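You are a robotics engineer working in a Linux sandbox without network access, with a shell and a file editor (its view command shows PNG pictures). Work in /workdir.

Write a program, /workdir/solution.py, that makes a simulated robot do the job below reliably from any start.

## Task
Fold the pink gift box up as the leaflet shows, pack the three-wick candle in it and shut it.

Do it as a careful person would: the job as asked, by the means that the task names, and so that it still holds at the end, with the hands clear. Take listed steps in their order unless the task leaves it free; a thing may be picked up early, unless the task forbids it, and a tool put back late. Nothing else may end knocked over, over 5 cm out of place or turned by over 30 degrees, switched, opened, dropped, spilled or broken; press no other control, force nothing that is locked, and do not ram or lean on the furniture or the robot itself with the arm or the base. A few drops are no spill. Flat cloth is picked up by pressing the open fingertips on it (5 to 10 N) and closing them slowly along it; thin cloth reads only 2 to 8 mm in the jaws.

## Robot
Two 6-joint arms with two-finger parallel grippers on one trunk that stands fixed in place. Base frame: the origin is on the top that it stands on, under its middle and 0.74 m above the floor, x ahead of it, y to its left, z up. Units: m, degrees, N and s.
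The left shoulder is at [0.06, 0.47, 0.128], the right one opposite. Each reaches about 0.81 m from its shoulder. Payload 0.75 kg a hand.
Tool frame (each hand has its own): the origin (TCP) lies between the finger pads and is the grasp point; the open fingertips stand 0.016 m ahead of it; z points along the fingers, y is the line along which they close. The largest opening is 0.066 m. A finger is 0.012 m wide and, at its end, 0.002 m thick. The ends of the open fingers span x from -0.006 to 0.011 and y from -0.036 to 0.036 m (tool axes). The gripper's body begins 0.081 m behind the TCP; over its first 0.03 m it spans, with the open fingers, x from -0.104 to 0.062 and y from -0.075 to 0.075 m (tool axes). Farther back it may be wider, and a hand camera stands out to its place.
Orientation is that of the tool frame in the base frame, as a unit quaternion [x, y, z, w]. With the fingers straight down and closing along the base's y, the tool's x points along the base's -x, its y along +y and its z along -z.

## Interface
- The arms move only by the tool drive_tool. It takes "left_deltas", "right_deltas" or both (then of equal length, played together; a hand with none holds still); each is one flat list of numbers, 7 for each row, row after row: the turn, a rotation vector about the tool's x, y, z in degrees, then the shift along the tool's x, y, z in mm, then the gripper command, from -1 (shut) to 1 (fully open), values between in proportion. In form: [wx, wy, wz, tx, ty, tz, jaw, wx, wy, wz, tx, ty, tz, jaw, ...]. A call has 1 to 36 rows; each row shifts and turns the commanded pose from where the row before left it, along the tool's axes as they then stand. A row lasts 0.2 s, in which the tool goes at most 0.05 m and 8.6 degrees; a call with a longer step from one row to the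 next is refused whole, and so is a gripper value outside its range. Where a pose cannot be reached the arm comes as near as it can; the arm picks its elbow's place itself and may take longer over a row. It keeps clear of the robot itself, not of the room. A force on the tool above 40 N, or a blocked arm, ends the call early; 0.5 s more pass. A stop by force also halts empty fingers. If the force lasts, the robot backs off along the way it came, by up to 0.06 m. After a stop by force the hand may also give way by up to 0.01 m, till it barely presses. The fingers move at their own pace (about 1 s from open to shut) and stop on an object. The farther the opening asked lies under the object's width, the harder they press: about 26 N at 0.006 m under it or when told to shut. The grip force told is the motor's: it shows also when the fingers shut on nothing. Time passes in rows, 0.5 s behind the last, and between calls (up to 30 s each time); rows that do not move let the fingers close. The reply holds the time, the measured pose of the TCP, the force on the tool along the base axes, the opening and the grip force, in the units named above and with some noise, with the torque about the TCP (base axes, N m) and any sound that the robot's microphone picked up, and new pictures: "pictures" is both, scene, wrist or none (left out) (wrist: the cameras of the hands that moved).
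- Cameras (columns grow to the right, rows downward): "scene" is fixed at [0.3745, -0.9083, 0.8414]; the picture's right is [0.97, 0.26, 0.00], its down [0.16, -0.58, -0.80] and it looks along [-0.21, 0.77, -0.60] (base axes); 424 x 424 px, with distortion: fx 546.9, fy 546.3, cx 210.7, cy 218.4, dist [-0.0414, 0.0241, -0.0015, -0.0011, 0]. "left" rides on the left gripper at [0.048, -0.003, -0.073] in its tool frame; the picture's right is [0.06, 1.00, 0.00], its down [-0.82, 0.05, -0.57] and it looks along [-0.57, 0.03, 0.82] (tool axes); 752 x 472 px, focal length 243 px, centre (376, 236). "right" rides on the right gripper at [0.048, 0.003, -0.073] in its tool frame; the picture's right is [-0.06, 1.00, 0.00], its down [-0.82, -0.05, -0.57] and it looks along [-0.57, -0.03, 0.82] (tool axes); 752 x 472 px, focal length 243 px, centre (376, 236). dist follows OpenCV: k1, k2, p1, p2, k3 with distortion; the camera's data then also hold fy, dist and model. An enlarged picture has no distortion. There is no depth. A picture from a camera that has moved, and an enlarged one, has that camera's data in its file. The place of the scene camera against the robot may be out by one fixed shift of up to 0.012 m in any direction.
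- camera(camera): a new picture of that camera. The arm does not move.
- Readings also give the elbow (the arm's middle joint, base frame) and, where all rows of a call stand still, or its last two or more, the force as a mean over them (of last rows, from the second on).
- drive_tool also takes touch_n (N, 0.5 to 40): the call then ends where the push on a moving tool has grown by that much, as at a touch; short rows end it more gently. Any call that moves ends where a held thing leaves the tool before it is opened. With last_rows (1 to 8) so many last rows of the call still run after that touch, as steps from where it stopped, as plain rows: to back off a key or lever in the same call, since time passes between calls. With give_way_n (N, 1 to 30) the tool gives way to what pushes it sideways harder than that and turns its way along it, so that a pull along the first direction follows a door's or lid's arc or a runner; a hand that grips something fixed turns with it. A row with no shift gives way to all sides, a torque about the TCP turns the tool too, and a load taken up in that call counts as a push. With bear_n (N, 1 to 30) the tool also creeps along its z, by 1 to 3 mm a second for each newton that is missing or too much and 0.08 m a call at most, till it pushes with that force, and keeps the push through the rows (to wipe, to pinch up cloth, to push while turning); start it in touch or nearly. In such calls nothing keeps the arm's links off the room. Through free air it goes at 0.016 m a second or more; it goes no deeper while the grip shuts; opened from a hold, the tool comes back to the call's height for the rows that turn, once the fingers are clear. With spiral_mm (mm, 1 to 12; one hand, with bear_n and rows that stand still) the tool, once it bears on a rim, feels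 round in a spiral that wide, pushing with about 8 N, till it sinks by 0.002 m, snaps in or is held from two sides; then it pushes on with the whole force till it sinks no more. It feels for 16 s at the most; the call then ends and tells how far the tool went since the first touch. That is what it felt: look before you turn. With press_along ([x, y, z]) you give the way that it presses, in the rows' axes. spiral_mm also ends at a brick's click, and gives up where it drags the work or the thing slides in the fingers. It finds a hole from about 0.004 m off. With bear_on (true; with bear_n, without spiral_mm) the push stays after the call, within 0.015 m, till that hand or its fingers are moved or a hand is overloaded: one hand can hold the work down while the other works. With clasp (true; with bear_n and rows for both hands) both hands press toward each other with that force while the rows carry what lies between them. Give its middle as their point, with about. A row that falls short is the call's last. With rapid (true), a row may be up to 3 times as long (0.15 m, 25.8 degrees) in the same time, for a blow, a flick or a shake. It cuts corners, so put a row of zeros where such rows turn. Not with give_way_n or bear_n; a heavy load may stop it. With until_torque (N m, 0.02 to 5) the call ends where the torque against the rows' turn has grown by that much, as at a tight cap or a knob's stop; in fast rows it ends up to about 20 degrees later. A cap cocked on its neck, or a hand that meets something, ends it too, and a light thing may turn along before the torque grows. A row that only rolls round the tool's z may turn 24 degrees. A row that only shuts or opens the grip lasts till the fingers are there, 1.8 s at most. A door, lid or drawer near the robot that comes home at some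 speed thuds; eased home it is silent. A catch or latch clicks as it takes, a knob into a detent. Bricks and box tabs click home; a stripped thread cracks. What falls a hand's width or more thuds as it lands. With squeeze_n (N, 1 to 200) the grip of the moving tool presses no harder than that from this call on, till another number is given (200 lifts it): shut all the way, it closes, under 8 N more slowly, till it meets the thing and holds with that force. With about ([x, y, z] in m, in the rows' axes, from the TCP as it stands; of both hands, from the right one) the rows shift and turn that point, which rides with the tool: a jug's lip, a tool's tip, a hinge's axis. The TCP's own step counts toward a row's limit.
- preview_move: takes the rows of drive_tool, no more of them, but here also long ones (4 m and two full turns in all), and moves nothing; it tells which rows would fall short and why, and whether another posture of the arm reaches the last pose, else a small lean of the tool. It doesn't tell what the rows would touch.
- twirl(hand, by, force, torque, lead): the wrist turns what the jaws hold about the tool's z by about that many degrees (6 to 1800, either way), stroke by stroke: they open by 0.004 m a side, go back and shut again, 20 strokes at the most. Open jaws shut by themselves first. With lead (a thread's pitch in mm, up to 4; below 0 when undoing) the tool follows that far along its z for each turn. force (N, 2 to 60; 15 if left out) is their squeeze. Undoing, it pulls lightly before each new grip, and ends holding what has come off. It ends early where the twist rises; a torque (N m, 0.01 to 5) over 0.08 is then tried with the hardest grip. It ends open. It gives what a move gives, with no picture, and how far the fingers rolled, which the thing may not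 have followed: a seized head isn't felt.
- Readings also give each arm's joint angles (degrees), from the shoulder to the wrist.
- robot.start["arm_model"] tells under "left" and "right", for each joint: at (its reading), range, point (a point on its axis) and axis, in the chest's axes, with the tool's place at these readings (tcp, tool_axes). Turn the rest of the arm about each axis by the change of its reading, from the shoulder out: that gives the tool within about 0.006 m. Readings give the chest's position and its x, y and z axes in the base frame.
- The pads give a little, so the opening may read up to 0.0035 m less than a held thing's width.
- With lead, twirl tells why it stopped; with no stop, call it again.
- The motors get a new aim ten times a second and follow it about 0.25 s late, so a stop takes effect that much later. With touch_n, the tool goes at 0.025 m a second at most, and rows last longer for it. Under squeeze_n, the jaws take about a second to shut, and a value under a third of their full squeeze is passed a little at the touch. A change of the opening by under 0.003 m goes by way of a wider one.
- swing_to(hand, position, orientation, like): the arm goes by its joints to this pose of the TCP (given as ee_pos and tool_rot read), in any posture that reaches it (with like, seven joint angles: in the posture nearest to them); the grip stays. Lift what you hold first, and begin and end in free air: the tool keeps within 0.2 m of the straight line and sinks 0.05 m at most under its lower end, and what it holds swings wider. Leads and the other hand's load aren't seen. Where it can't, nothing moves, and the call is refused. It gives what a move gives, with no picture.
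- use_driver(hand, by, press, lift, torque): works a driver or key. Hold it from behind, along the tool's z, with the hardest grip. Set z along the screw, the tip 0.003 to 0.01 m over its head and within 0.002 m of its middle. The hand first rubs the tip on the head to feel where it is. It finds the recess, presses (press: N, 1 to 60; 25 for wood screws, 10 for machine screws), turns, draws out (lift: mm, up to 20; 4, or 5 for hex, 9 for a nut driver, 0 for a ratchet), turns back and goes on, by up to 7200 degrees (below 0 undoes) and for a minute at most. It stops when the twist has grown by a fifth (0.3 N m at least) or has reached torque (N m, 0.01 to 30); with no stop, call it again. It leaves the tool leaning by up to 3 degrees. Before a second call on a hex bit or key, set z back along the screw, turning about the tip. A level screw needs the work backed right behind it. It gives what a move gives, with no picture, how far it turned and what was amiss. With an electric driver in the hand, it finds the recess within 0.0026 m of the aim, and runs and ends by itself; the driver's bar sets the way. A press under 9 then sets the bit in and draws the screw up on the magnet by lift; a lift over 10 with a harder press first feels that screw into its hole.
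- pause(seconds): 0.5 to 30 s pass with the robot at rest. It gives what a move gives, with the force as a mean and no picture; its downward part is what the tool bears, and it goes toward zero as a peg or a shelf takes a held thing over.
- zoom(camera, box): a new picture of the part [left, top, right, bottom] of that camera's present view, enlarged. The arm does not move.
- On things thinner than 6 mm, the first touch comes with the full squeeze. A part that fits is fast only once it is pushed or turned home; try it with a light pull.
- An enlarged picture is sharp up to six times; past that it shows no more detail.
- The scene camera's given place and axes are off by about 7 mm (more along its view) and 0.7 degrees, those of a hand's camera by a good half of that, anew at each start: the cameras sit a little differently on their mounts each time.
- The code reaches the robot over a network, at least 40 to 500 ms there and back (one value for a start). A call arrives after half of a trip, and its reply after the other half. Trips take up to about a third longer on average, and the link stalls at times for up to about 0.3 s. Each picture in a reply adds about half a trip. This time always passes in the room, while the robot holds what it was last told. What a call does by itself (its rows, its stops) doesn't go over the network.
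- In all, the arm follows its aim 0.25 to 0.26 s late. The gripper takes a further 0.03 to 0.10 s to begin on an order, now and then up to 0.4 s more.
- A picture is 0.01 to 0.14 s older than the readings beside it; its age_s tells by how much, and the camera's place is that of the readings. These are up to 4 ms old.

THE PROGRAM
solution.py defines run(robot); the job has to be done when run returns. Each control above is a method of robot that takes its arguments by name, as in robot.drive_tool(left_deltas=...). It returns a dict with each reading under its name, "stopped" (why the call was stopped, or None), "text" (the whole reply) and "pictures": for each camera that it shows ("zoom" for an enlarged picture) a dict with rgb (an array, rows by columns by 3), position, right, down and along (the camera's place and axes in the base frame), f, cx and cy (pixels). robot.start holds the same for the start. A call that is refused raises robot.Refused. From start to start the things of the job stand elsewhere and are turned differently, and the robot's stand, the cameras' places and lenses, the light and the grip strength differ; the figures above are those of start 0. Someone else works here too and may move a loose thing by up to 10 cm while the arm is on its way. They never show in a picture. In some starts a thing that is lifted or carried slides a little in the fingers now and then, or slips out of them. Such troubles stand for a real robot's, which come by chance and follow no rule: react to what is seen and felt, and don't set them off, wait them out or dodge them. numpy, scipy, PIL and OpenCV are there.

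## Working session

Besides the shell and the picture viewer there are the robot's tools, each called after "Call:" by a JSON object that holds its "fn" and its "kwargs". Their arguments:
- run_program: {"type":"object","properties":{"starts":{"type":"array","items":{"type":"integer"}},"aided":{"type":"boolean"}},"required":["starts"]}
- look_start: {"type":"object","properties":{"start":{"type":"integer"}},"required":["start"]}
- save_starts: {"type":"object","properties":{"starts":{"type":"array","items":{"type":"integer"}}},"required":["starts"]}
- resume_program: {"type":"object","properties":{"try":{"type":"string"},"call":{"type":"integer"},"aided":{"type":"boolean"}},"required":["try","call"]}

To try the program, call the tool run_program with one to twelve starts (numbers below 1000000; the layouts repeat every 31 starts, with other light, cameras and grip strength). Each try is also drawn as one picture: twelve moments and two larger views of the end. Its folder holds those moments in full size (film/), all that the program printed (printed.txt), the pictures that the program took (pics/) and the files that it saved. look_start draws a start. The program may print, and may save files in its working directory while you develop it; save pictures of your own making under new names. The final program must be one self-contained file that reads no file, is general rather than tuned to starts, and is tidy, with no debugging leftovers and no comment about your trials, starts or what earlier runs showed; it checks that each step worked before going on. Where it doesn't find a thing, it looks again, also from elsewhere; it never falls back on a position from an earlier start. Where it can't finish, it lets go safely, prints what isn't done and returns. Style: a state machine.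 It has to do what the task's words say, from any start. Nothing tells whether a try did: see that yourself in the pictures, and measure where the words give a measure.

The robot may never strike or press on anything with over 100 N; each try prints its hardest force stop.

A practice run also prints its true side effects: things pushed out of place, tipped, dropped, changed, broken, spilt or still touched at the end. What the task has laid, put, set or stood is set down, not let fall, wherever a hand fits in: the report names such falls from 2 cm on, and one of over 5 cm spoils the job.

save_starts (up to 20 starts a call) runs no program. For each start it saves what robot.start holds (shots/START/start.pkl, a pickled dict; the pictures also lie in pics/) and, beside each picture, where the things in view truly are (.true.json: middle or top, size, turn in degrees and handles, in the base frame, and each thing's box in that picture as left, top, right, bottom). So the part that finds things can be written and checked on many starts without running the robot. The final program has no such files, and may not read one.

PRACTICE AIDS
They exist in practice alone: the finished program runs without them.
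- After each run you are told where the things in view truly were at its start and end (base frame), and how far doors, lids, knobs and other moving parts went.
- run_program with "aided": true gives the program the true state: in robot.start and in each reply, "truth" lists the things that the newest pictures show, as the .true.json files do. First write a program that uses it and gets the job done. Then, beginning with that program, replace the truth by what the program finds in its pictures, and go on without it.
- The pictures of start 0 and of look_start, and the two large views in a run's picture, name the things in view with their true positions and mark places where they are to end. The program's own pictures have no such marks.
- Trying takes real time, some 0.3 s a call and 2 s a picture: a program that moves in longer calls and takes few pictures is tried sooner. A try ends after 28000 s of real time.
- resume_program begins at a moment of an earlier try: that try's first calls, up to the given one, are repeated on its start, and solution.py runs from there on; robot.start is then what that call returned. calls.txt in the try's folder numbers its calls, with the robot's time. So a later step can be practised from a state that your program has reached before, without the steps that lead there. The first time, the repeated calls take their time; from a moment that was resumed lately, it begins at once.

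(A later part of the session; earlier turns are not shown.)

```bash
cd /workdir && ls src dev && wc -l src/*
```

```text
dev:
an.py
c29.py
cal.pkl
clr.py
core.py
crop.py
data.py
dr.sh
dry.py
dry2.py
dry_extra.py
e1.py
e10.py
e11.py
e12.py
e13.py
e14.py
e15.py
e16.py
e17.py
e18.py
e19.py
e2.py
e20.py
e21.py
e22.py
e23.py
e24.py
e3.py
e4.py
e5.py
e6.py
e7.py
e8.py
e9.py
ed.py
fo.py
geo.py
lg.sh
lib0.py
mk.sh
mk2.sh
mkd.py
mont.py
mot.py
qc.py
rect.py
rs.py
sm.py
srch.py
st.py
state.py
t.py
t2.py
tr.sh
v0.py

src:
a_base.py
b_box.py
c_track.py
c_vision.py
d_rig.py
e_look.py
f_steps.py
g_main.py
x_prev.py
z_debug.py
  131 src/a_base.py
  122 src/b_box.py
    7 src/c_track.py
  243 src/c_vision.py
  262 src/d_rig.py
  148 src/e_look.py
  682 src/f_steps.py
   89 src/g_main.py
   17 src/x_prev.py
  115 src/z_debug.py
 1816 total
```

```bash
cd /workdir && cat src/a_base.py src/b_box.py
```

```text
"""Folds the pink gift box, packs the three-wick candle in it and shuts it.

Lengths are in mm, angles in degrees (joint angles in radians), forces in N. The box frame has its origin under
the middle of the box's floor, u toward the front wall and v toward the left wall. Moves are written for the left
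hand and mirrored for the right one.
"""
import re
from dataclasses import dataclass, replace

import cv2
import numpy as np
from scipy.optimize import least_squares
from scipy.spatial.transform import Rotation

LEFT, RIGHT = 'left', 'right'
HANDS = (LEFT, RIGHT)
SIDE = {LEFT: 1, RIGHT: -1}
OTHER = {LEFT: RIGHT, RIGHT: LEFT}
X, Y, Z = np.eye(3)
rad, deg, norm = np.radians, np.degrees, np.linalg.norm


class Trouble(Exception):
    """A step did not go as it should."""


# ---------------------------------------------------------------------------------------------------- geometry

def sin(angle):
    return np.sin(rad(angle))


def cos(angle):
    return np.cos(rad(angle))


def vec(*parts):
    return np.array(parts, float)


def unit(vectors):
    return vectors / (norm(vectors, axis=-1, keepdims=True) + 1e-12)


def rot(vector):
    """The matrix of a rotation vector given in radians."""
    return cv2.Rodrigues(np.asarray(vector, float))[0]


def rotvec(matrix):
    return Rotation.from_matrix(matrix).as_rotvec()


def pose(axes=np.eye(3), origin=(0, 0, 0)):
    frame = np.eye(4)
    frame[:3, :3], frame[:3, 3] = axes, origin
    return frame


def place(x, y, turn):
    """A frame that lies on the table."""
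    return pose(rot(Z * rad(turn)), (x, y, 0))


def heading(frame):
    return deg(np.arctan2(frame[1, 0], frame[0, 0]))


def inverse(frame):
    return pose(frame[:3, :3].T, -frame[:3, :3].T @ frame[:3, 3])


def carry(frame, points):
    return np.asarray(points, float) @ frame[:3, :3].T + frame[:3, 3]


def nudged(frame, step):
    """The frame shifted by step[:3] and turned about its own origin by step[3:] degrees."""
    return pose(rot(rad(step[3:])) @ frame[:3, :3], frame[:3, 3] + step[:3])


def offset(frame, start):
    """The step by which start is nudged into frame."""
    return np.r_[frame[:3, 3] - start[:3, 3], deg(rotvec(frame[:3, :3] @ start[:3, :3].T))]


# --------------------------------------------------------------------------------------------------- arm model

SHOULDER = {hand: vec(60, 470 * SIDE[hand], 128) for hand in HANDS}
FLANGE = np.array([[0., 0, 1], [0, 1, 0], [-1, 0, 0]])
TIP = vec(4.5, 0, 16)
STIFFNESS = vec(43, 265, 227, 10.4, 37, 10.4)
FRICTION = rad([[-.2, -1.7, -.8, -.2, -.2, -.25], [.2, -.15, .3, .2, .3, .2]])


def forward(hand, q):
    upper = rot(Z * q[0]) @ rot(Y * q[1])
    fore = upper @ rot(Y * (q[2] - np.pi / 2))
    wrist = fore @ rot(X * q[3]) @ rot(Y * q[4]) @ rot(X * q[5])
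    return pose(wrist @ FLANGE, SHOULDER[hand] + upper @ (60, 0, 300) + fore[:, 0] * 300 + wrist[:, 0] * 200)


def postures(hand, tool):
    """The joint angles that reach a pose of the tool: with the wrist bent down, and with it bent up."""
    wrist = tool[:3, 3] - 200 * tool[:3, 2] - SHOULDER[hand]
    upper, crook = np.hypot(60, 300), np.arctan2(60, 300)
    reach = min(norm(wrist), upper + 299.9)
    waist = np.arctan2(wrist[1], wrist[0])
    shoulder = (np.arctan2(norm(wrist[:2]), wrist[2]) - crook
                - np.arccos((upper ** 2 + reach ** 2 - 300 ** 2) / (2 * upper * reach)))
    elbow = np.pi + crook - np.arccos((upper ** 2 + 300 ** 2 - reach ** 2) / (2 * upper * 300))
    m = (rot(Z * waist) @ rot(Y * (shoulder + elbow - np.pi / 2))).T @ tool[:3, :3] @ FLANGE.T
    return [vec(waist, shoulder, elbow, np.arctan2(s * m[1, 0], -s * m[2, 0]),
                s * np.arccos(np.clip(m[0, 0], -1, 1)), np.arctan2(s * m[0, 1], s * m[0, 2])) for s in (1, -1)]


def nearest_posture(hand, tool, near):
    return min(postures(hand, tool), key=lambda q: abs(q - near).sum())


def jacobian(hand, q):
    """Motion of the fingertips (m, radians) for a radian of each joint."""
    tool = forward(hand, q)
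    columns = []
    for step in np.eye(6) * 1e-5:
        change = (forward(hand, q + step) - tool) * 1e5
        spin = change[:3, :3] @ tool[:3, :3].T
        columns.append([*carry(change, TIP) / 1000, spin[2, 1], spin[0, 2], spin[1, 0]])
    return np.array(columns).T


# --------------------------------------------------------------------------------------------------- box model

def box_panels():
    """For each panel: its parent, a point of its crease, the way it points from there and its outline, all flat."""
    def both_halves(half):
        return half + [(u, -v) for u, v in half[::-1]]

    panels = {
        'floor': (None, (0, 0), (1, 0), both_halves([(54, 88.3), (-54, 88.3)])),
        'front': ('floor', (54, 0), (1, 0), both_halves([(96, 2), (97.5, 6), (101, 9.5), (106, 11), (106, 85.3),
                                                         (54, 85.3)])),
        'back': ('floor', (-54, 0), (-1, 0), both_halves([(-54, 85.3), (-107, 85.3)])),
        'lid': ('back', (-107, 0), (-1, 0), both_halves([(-107, 77), (-211.7, 77)])),
        'tuck': ('lid', (-211.7, 0), (-1, 0), both_halves([(-211.7, 73.3), (-236, 73.3), (-244, 71.5),
                                                           (-251.5, 66.5), (-256, 60), (-258, 52)]))}
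    ear = [(56.5, 85), (103.8, 85), (102.3, 109), (88.3, 134), (60, 134), (56.5, 130.5)]
    wing = [(-109.5, 77), (-110.5, 85), (-114, 92), (-120, 99), (-128, 106), (-140, 114), (-153, 121.3),
            (-189, 121.3), (-204.5, 77)]
    inner = [(50.5, 148.1), (48, 198), (38, 198), (38, 201), (18, 201), (18, 198)]
    for side, sign in SIDE.items():
        for name, parent, crease, outline in (
                ('front ear', 'front', 85, ear),
                ('back ear', 'back', 85, [(-u, v) for u, v in ear[::-1]]),
                ('wing', 'lid', 77, wing),
                ('outer', 'floor', 88.3, [(55, 88.3), (55, 141.3), (-55, 141.3), (-55, 88.3)]),
                ('top', f'{side} outer', 141.3, [(50.5, 141.3), (50.5, 148.1), (-50.5, 148.1), (-50.5, 141.3)]),
                ('inner', f'{side} top', 148.1, inner + [(-u, v) for u, v in inner[::-1]])):
            panels[f'{side} {name}'] = (parent, (0, crease * sign), (0, sign),
                                        [(u, v * sign) for u, v in outline[::sign]])
    return panels


PANELS = box_panels()
NAMES = list(PANELS)
CREASES = NAMES[1:]
FLAT = dict.fromkeys(CREASES, 0.)
CREASE_POINT = np.array([(*point, 1.5) for _, point, _, _ in PANELS.values()])
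CREASE_AXIS = np.array([(way[1], -way[0], 0.) for _, _, way, _ in PANELS.values()])
PARENT = [NAMES.index(parent or 'floor') for parent, *_ in PANELS.values()]
CANDLE = vec(125, 52, 34)


def folded(angles):
    """For each panel, the frame that takes its flat outline to its place in the box frame."""
    frames = [np.eye(4)]
    for k, name in enumerate(CREASES, 1):
        turn = rot(CREASE_AXIS[k] * rad(angles[name]))
        frames.append(frames[PARENT[k]] @ pose(turn, CREASE_POINT[k] - turn @ CREASE_POINT[k]))
    return np.array(frames)


def panel_chart():
    """The number of the panel at each half millimetre of the flat blank; -1 beside it."""
    chart = np.full((1200, 1200), -1, 'i2')
    for k, (*_, outline) in enumerate(PANELS.values()):
        cv2.fillPoly(chart, [np.round(np.array(outline)[:, ::-1] * 2 + 600).astype('i4')], k)
    return chart


CHART = panel_chart()


def panel_at(points):
    index = np.clip(np.round(points[..., :2] * 2 + 600), 0, 1199).astype(int)
    return CHART[index[..., 0], index[..., 1]]


def along_outline(outline, spacing):
    """Evenly spread points of a counter-clockwise outline, and the outward normal at each."""
    points, normals = [], []
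    for start, end in zip(np.array(outline, float), np.roll(outline, -1, 0)):
        count = max(1, round(norm(end - start) / spacing))
        points += [(*start + (end - start) * (k + .5) / count, 0) for k in range(count)]
        normals += [np.cross((*unit(end - start), 0), Z)] * count
    return np.array(points), np.array(normals)


def rim_samples():
    """Points on all panels' rims: place, normal, panel, and the crease that they lie on (0 on a cut edge)."""
    samples = []
    for k, (*_, outline) in enumerate(PANELS.values()):
        points, normals = along_outline(outline, 4)
        beside = panel_at(points + .8 * normals)
        crease = [k if j == PARENT[k] else j if j > 0 and PARENT[j] == k else 0 for j in beside]
        samples.append((points, normals, np.full(len(points), k), crease))
    return [np.concatenate(column) for column in zip(*samples)]


def turned_by():
    """Table of which crease (column) moves which panel (row)."""
    table = np.eye(len(NAMES))
    for k in range(1, len(NAMES)):
        table[k] += table[PARENT[k]]
    return table[:, 1:]


RIM, RIM_NORMAL, RIM_PANEL, RIM_CREASE = rim_samples()
TURNED_BY = turned_by()
FACE = np.array([(u, v, 1.5) for u in range(-250, 110, 14) for v in range(-196, 200, 14)])
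FACE = FACE[panel_at(FACE) >= 0]


@dataclass
class Box:
    """Where the box is, and how far each crease is folded."""
    frame: np.ndarray
    angles: dict

    def bent(self, angles):
        return Box(self.frame, {**self.angles, **angles})

    def panels(self):
        return self.frame @ folded(self.angles)

    def face_points(self):
        return on_panels(self.panels()[panel_at(FACE)], FACE)


def on_panels(frames, points):
    return np.einsum('nij,nj->ni', frames[:, :3, :3], points) + frames[:, :3, 3]
```

```bash
cd /workdir && cat src/d_rig.py src/e_look.py src/c_track.py
```

```text
# ------------------------------------------------------------------------------------------------------ motion

def tool_axes(along, toward):
    """Tool axes with z along the first vector and x as near as can be to the second."""
    z = unit(np.asarray(along, float))
    x = unit(toward - z * (z @ toward))
    return np.column_stack([x, np.cross(z, x), z])


def lean(frontward, outward, camera=180):
    """Fingers down, the wrist leaning to the front and outward, the hand's camera on the side of this azimuth."""
    return tool_axes((-np.tan(rad(frontward)), -np.tan(rad(outward)), -1), vec(cos(camera), sin(camera), 0))


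def slant(azimuth, tilt, roll):
    """Fingers down, the wrist leaning toward an azimuth, then rolled from where the camera is on that side."""
    return rot(Z * rad(azimuth)) @ rot(Y * rad(tilt)) @ np.diag([1., -1, -1]) @ rot(Z * rad(roll))


@dataclass
class Aim:
    """The place between the fingertips, the tool's axes, the opening, and the force and torque (N m) to exert."""
    point: np.ndarray
    axes: np.ndarray
    gap: float
    push: np.ndarray = (0, 0, 0)
    twist: np.ndarray = (0, 0, 0)

    def __post_init__(self):
        self.point, self.push, self.twist = vec(*self.point), vec(*self.push), vec(*self.twist)

    def tool(self):
        return pose(self.axes, self.point - self.axes @ TIP)

    def but(self, **changes):
        return replace(self, **changes)

    def by(self, *shift):
        return self.but(point=self.point + shift)

    def drawn_back(self, distance):
        return self.by(*-distance * self.axes[:, 2])

    def pressing(self, force):
        return self.but(push=-force * Z, twist=(0, 0, 0))

    def toward(self, other, share):
        point, gap, push, twist = (getattr(self, name) * (1 - share) + getattr(other, name) * share
                                   for name in ('point', 'gap', 'push', 'twist'))
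        return Aim(point, self.axes @ rot(rotvec(self.axes.T @ other.axes) * share), gap, push, twist)

    def of(self, hand):
        """The same aim for that hand: mirrored if it is the right one."""
        mirror = np.diag([1., SIDE[hand], 1])
        return Aim(mirror @ self.point, mirror @ self.axes @ mirror, self.gap, mirror @ self.push,
                   SIDE[hand] * mirror @ self.twist)

    def within(self, frame):
        axes = frame[:3, :3]
        return Aim(carry(frame, self.point), axes @ self.axes, self.gap, axes @ self.push, axes @ self.twist)

    def rows_to(self, other, step, turn):
        """How many rows the way to the other aim takes."""
        return int(np.ceil(max(1, norm(other.point - self.point) / step, norm(other.push - self.push) / 2,
                               abs(other.gap - self.gap) / max(step / 2, 5),
                               deg(norm(rotvec(self.axes.T @ other.axes))) / turn)))


class Arm:
    """One arm: its readings, how they are off, and what it was last told."""

    def __init__(self, hand, start):
        self.hand = hand
        self.bias, self.shift, self.friction = np.zeros(6), np.zeros(3), FRICTION.copy()
        self.take(start)
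        self.mount = inverse(self.reading) @ given_camera(start['pictures'][hand])
        self.settle(min(66, self.opening))

    def take(self, reply):
        hand, sign = self.hand, -SIDE[self.hand]
        self.reading = pose(Rotation.from_quat(reply[f'{hand}_tool_rot']).as_matrix(),
                            np.array(reply[f'{hand}_ee_pos']) * 1000)
        angles = rad(np.delete(reply[f'{hand}_joint angles'], 2)) * (sign, 1, 1, sign, 1, sign)
        self.q = nearest_posture(hand, self.reading, angles)
        self.opening = reply[f'{hand}_opening'] * 1000

    def tool(self, q):
        """The true pose of the tool at these joint readings."""
        return pose(origin=self.shift) @ forward(self.hand, q + self.bias)

    def settle(self, gap):
        """Takes the place where the arm stands for its aim, as the robot does after a stop."""
        self.command, self.goal, self.lead = self.reading, self.q, np.full(6, .5)
        self.aim = self.aim_at(self.q, gap)

    def aim_at(self, q, gap):
        tool = self.tool(q)
        return Aim(carry(tool, TIP), tool[:3, :3], gap)

    def joints_for(self, aim, near):
        return nearest_posture(self.hand, pose(origin=-self.shift) @ aim.tool(), near + self.bias) - self.bias

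    def step_to(self, aim):
        """The change of the commanded pose that brings the soft joints to the aim against friction and load."""
        q = self.joints_for(aim, self.goal)
        motion = jacobian(self.hand, q)
        self.lead = np.clip(self.lead + (q - self.goal) / rad(.12), 0, 1)
        if aim.push[2] < -4.5:
            self.lead[1:3] = motion[2, 1:3] < 0
        low, high = self.friction
        before = self.command
        self.goal, self.aim = q, aim
        self.command = forward(self.hand, q + low + (high - low) * self.lead
                               + motion.T @ np.r_[aim.push, aim.twist] / STIFFNESS)
        return inverse(before) @ self.command

    def learn_friction(self, goals):
        """After a free move through these goals, moves the friction's limits by what each joint fell short."""
        run = np.zeros(6)
        for change in np.diff(goals, axis=0):
            run = np.where(change * run < 0, 0, run) + change
        short = np.clip(self.goal - self.q, -rad(.6), rad(.6))
        for joint in np.flatnonzero(abs(run) > rad(1)):
            self.friction[int(run[joint] > 0), joint] += .4 * short[joint]


class Mover:
    """Moves the arms through aims that are given in a working frame, as for the left hand."""

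    def __init__(self, robot):
        self.robot = robot
        self.arms = {hand: Arm(hand, robot.start) for hand in HANDS}
        self.frame = np.eye(4)
        self.heard = ''
        self.stops = 0

    def call(self, control, **arguments):
        try:
            reply = getattr(self.robot, control)(**arguments)
        except self.robot.Refused as refusal:
            raise Trouble(f'{control} was refused: {refusal}')
        for hand, arm in self.arms.items():
            if f'{hand}_ee_pos' in reply:
                arm.take(reply)
        self.heard += ''.join(line for line in reply['text'].split('\n') if 'heard' in line)
        return reply

    def now(self, hand):
        return self.arms[hand].aim.within(inverse(self.frame)).of(hand)

    def reached(self, hand):
        """Where the hand truly is, as an aim."""
        arm = self.arms[hand]
        return arm.aim_at(arm.q, arm.opening).within(inverse(self.frame)).of(hand)

    def placed(self, hand, aim):
        return aim.of(hand).within(self.frame)

    def swing(self, hand, aim, wrist_up=False):
        """Goes to a pose in free air by the joints."""
        arm, aim, sign = self.arms[hand], self.placed(hand, aim), -SIDE[hand]
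        options = postures(hand, aim.tool())
        q = arm.joints_for(aim, options[1] if wrist_up else min(options, key=lambda option: abs(option[3])))
        command = forward(hand, q)
        reply = self.call('swing_to', hand=hand, position=(command[:3, 3] / 1000).tolist(),
                          orientation=Rotation.from_matrix(command[:3, :3]).as_quat().tolist(),
                          like=np.insert(deg(q) * (sign, 1, 1, sign, 1, sign), 2, 0).tolist())
        if reply['stopped']:
            arm.settle(arm.aim.gap)
            raise Trouble(reply['stopped'])
        arm.command, arm.goal, arm.lead, arm.aim = command, q, np.full(6, .5), aim.but(gap=arm.aim.gap)

    def path(self, hand, aims, step=25, turn=6):
        """One aim in the base frame for each row of the way through the aims."""
        way, start = [], self.arms[hand].aim
        for aim in aims:
            end = self.placed(hand, aim)
            count = start.rows_to(end, step, turn)
            way += [start.toward(end, (k + 1) / count) for k in range(count)]
            start = end
        return way

    def play(self, ways, free=False, **options):
        """Drives each hand along its way; after a stop, goes on from where the hands stand."""
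        length = max(map(len, ways.values()))
        ways = {hand: way + way[-1:] * (length - len(way)) for hand, way in ways.items()}
        rows, origin = {hand: [] for hand in ways}, []
        goals = {hand: [self.arms[hand].goal] for hand in ways}
        for index in range(length):
            steps = {hand: self.arms[hand].step_to(way[index]) for hand, way in ways.items()}
            parts = 1 + int(max(max(norm(s[:3, 3]) / 48, deg(norm(rotvec(s[:3, :3]))) / 8.4) for s in steps.values()))
            origin += [index] * parts
            for hand, step in steps.items():
                turn, jaw = rotvec(step[:3, :3]) / parts, np.clip(ways[hand][index].gap / 33 - 1, -1, 1)
                rows[hand] += [[*deg(turn), *rot(-turn * k) @ step[:3, 3] / parts, jaw] for k in range(parts)]
                goals[hand].append(self.arms[hand].goal)
        for first in range(0, len(origin), 36):
            reply = self.call('drive_tool', **options,
                              **{f'{hand}_deltas': np.ravel(rows[hand][first:first + 36]).tolist() for hand in ways})
            if reply['stopped']:
                row = re.search(r'row (\d+)', reply['stopped'])
                index = origin[min(first + int(row[1]) - 1, len(origin) - 1)] if row else length - 1
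                for hand, way in ways.items():
                    self.arms[hand].settle(way[index].gap)
                self.stops += 1 if 'left the tool' in reply['stopped'] else 9 if free else 3
                if self.stops > 8:
                    raise Trouble(reply['stopped'])
                if index + 1 < length:
                    return self.play({hand: way[index + 1:] for hand, way in ways.items()}, **options)
                return reply
        for hand in ways if free else ():
            self.arms[hand].learn_friction(goals[hand])
        return reply

    def go(self, hand, *aims, step=25, turn=6, **options):
        return self.play({hand: self.path(hand, aims, step, turn)}, **options)

    def go_both(self, aims, step=25, free=False):
        self.play({hand: self.path(hand, [aim], step) for hand, aim in aims.items()}, free)

    def glide(self, hand, *aims):
        """Goes through free air, easing in at the end."""
        *way, end = self.path(hand, aims, 30, 7)
        last = way[-1] if way else self.arms[hand].aim
        self.play({hand: way + [last.toward(end, share) for share in (.6, .9, 1)]}, free=True)

    def work(self, hand, *aims, step=8, turn=4):
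        """Moves one hand while the other, which holds the card, takes up its push."""
        way, holder = self.path(hand, aims, step, turn), self.arms[OTHER[hand]].aim
        counter = [-.8 * aim.push * (1, 1, 0) for aim in way]
        self.play({hand: way, OTHER[hand]: [
            holder.but(push=force + holder.push * Z, twist=np.cross(aim.point - holder.point, force) * Z / 1000)
            for aim, force in zip(way, counter)]})

    def ride(self, aims, goal):
        """Slides the box, which the hands hold at these aims, from the working frame to the goal."""
        start, step = self.frame, offset(goal, self.frame)
        count = 1 + int(max(norm(step[:3]) / 14, abs(step[5]) / 4,
                            *(self.now(hand).rows_to(aim, 14, 4) for hand, aim in aims.items())))
        ways = {hand: [self.now(hand).toward(aim, share).of(hand).within(nudged(start, step * share))
                       for share in np.linspace(0, 1, count + 1)[1:]] for hand, aim in aims.items()}
        self.frame = goal
        self.play(ways)

    def touch(self, hand, aim):
        """Goes down from the aim until a fingertip stands."""
        depth = 0
        while depth > -7:
            self.go(hand, aim.by(0, 0, depth).pressing(5), step=4)
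            before, depth = depth, self.reached(hand).point[2] - aim.point[2]
            if depth > before - 1.2:
                return
        raise Trouble('the fingertip found nothing to stand on')

    def lift_off(self, hand, rise, *then):
        """Takes the push off a fingertip where it has got to, lifts it, and goes on by these shifts."""
        aim = self.now(hand).pressing(0)
        aim = aim.but(point=(*self.reached(hand).point[:2], aim.point[2]))
        self.go(hand, aim, aim.by(0, 0, 12), step=12)
        self.go(hand, aim.by(0, 0, rise), *(aim.by(0, 0, rise).by(*shift) for shift in then))


# ----------------------------------------------------------------------------------------------------- looking

REST = Aim((250, 200, 150), lean(0, 30, 90), 66)
ARM_SLACK = np.r_[[3.] * 6, .6, .6, .6, .25, .25, .25, 1.5, 2, 2.5]
SCENE_SLACK = vec(15, 15, 15, .7, .7, .7)


@dataclass
class Sighting:
    """Where a camera stood, seen from the flat blank in one of its places, with the weights of that measurement."""
    camera: str
    joints: np.ndarray
    blank: int
    frame: np.ndarray
    weights: np.ndarray


def sight_blank(box, view, noise):
    """The frame and the weights of a sighting; None if the view shows too little of the blank."""
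    box = search_box(box, [view], 48, 16)
    _, fitting, told = align(box, [view], [1e-3] * 6, {}, (20, 14, 10, 7, 5, 3, 2, 2))
    if fitting < 120:
        return None
    axes = np.kron(np.eye(2), box.frame[:3, :3])
    spread = np.linalg.inv(axes.T @ told[-6:, -6:] @ axes + 1e-4 * np.eye(6)) + np.diag(np.repeat(noise, 3) ** 2)
    return inverse(box.frame) @ view.camera, np.linalg.cholesky(np.linalg.inv(spread)).T


class Rig(Mover):
    """The arms and the cameras, with what they last showed of the box and the candle."""

    def __init__(self, robot):
        super().__init__(robot)
        self.given_scene = given_camera(robot.start['pictures']['scene'])
        self.overview = View(robot.start['pictures']['scene'], self.given_scene, (0, 0))
        self.mounts, self.sightings, self.blanks = {}, [], []
        self.box = self.candle = self.holder = self.carrier = None
        self.pressed, self.seated = set(), set()
        self.table_level, self.packed, self.upset = 0, False, False

    def rest(self, *hands):
        frame, self.frame = self.frame, np.eye(4)
        try:
            for hand in hands:
                if self.now(hand).rows_to(REST.but(gap=self.now(hand).gap), 5, 2) > 1:
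                    self.swing(hand, REST)
                self.arms[hand].aim = self.arms[hand].aim.but(gap=66)
        finally:
            self.frame = frame

    def hand_pictures(self, hands):
        return self.play({hand: [self.arms[hand].aim] for hand in hands}, pictures='wrist')['pictures']

    def hand_views(self, hands):
        pictures = self.hand_pictures(hands)
        return [View(pictures[hand], self.arms[hand].tool(self.arms[hand].q) @ self.arms[hand].mount, (.8, .15))
                for hand in hands]

    def scene_view(self, points, margin, slack=(.3, .015)):
        """An enlarged picture of the scene camera that takes in the points, with a margin round them."""
        spots, size = self.overview.project(points), min(self.overview.pink.shape) - 1
        scale = self.overview.focal / norm(np.mean(points, 0) - self.overview.camera[:3, 3])
        half = np.clip(np.ptp(spots, axis=0).max() / 2 + margin * scale, 36, size / 2)
        middle = np.clip((spots.min(0) + spots.max(0)) / 2, half, size - half)
        picture = self.call('zoom', camera='scene', box=np.r_[middle - half, middle + half].astype(int).tolist())
        picture = picture['pictures']['zoom']
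        return View(picture, self.overview.camera @ inverse(self.given_scene) @ given_camera(picture), slack)

    def survey(self, tour):
        """Pictures the flat blank from the poses of the tour, and learns from that how arms and cameras are off."""
        x, y = self.box.frame[:2, 3]
        self.frame = place(np.clip(x, 200, 240), np.clip(y, -60, 60), 0)
        shots = []
        for aim in tour:
            self.go_both({hand: aim for hand in HANDS}, step=35, free=True)
            pictures = self.hand_pictures(HANDS)
            shots += [(hand, arm.q, pictures[hand]) for hand, arm in self.arms.items()]
        self.rest(*HANDS)
        for hand, arm in self.arms.items():
            if hand not in self.mounts:
                arm.mount = self.mounts[hand] = true_mount([shot[2] for shot in shots if shot[0] == hand], arm.mount)
        found = [(hand, q, sight_blank(self.box, View(picture, self.arms[hand].tool(q) @ self.arms[hand].mount, (25, 5)),
                                       (.5, .12))) for hand, q, picture in shots]
        found.append(('scene', None, sight_blank(self.box, self.scene_view(self.box.face_points(), 70, (15, 1)),
                                                 (.3, .005))))
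        fresh = [Sighting(camera, q, len(self.blanks), *seen) for camera, q, seen in found if seen]
        blanks, agree = self.calibrate(self.sightings + fresh, self.blanks + [self.box.frame])
        fresh = [seen for seen, agrees in zip(fresh, agree[len(self.sightings):]) if agrees]
        if min(sum(seen.camera == hand for seen in fresh) for hand in HANDS) < .6 * len(tour):
            raise Trouble('the pictures of the blank do not agree')
        self.sightings, self.blanks = self.sightings + fresh, blanks
        self.believe(Box(blanks[-1], self.box.angles))

    def calibrate(self, sightings, blanks):
        """Fits joint offsets, camera mounts and the blank's places; gives those, and which sightings agree."""
        slack = np.r_[ARM_SLACK, ARM_SLACK, SCENE_SLACK, np.tile((60, 60, 8), len(blanks))]

        def adopt(values):
            for arm, own in zip(self.arms.values(), values[:30].reshape(2, 15)):
                arm.bias, arm.shift = rad(own[:6]), own[12:] - 2 * Z
                arm.mount = nudged(self.mounts[arm.hand], own[6:12])
            self.overview.camera = nudged(self.given_scene, values[30:36])
            return [nudged(frame, (x, y, 0, 0, 0, turn)) for frame, (x, y, turn) in zip(blanks, values[36:].reshape(-1, 3))]

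        def misses(values):
            frames, out = adopt(values), []
            for seen in sightings:
                arm = self.arms.get(seen.camera)
                camera = arm.tool(seen.joints) @ arm.mount if arm else self.overview.camera
                out += [*seen.weights @ offset(seen.frame, inverse(frames[seen.blank]) @ camera)]
            return np.array(out)

        total = np.zeros(len(slack))
        for width in (60, 20, 10, 10):
            miss = misses(total)
            rows = np.array([(miss - misses(total + step)) * 1e3 for step in np.eye(len(slack)) * 1e-3]).T
            total += robust_step(rows, miss, np.ones(len(miss)), width, total, slack)[0]
        agree = norm(misses(total).reshape(-1, 6), axis=1) < 6
        for arm in self.arms.values():
            arm.aim = arm.aim_at(arm.goal, arm.aim.gap)
        return adopt(total), agree

    def believe(self, box):
        self.frame = place(*box.frame[:2, 3], heading(box.frame))
        self.box = Box(self.frame, box.angles)

    def look(self, expected=None):
        """Measures the box with all cameras, the free hands at rest; expected gives the creases that were worked on."""
        expected = expected or {}
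        box = Box(self.frame, self.box.angles).bent(expected)
        self.rest(*(hand for hand in HANDS if hand != self.holder))
        views = self.hand_views(HANDS) + [self.scene_view(box.face_points(), 25)]
        found = track(box, views, expected)
        if not found:
            views = self.hand_views(HANDS) + [self.scene_view(box.face_points(), 130)]
            found = track(search_box(box, views, 128, 40), views, CREASES)
        if not found:
            self.box = box
            raise Trouble('the box is not where it should be')
        self.believe(found)

    def confirm(self, hand):
        """Makes sure, with the camera of a hand that is about to touch the box, that the box is still in its place."""
        found = track(self.box, self.hand_views([hand]), ())
        if not found or norm(offset(found.frame, self.frame) * (1, 1, 0, 0, 0, 2)) > 10:
            raise Trouble('the box has moved')


def track(box, views, unsure):
    """The box as the views show it, from how it is expected to be; None if they do not bear that out."""
    slack = {name: 8 if name in unsure else 2 for name in CREASES}
    box, fitting, _ = align(box, views, (10, 10, .5, .3, .3, 4), slack, (14, 9, 6, 4, 3, 2))
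    return box if fitting > 40 else None
```

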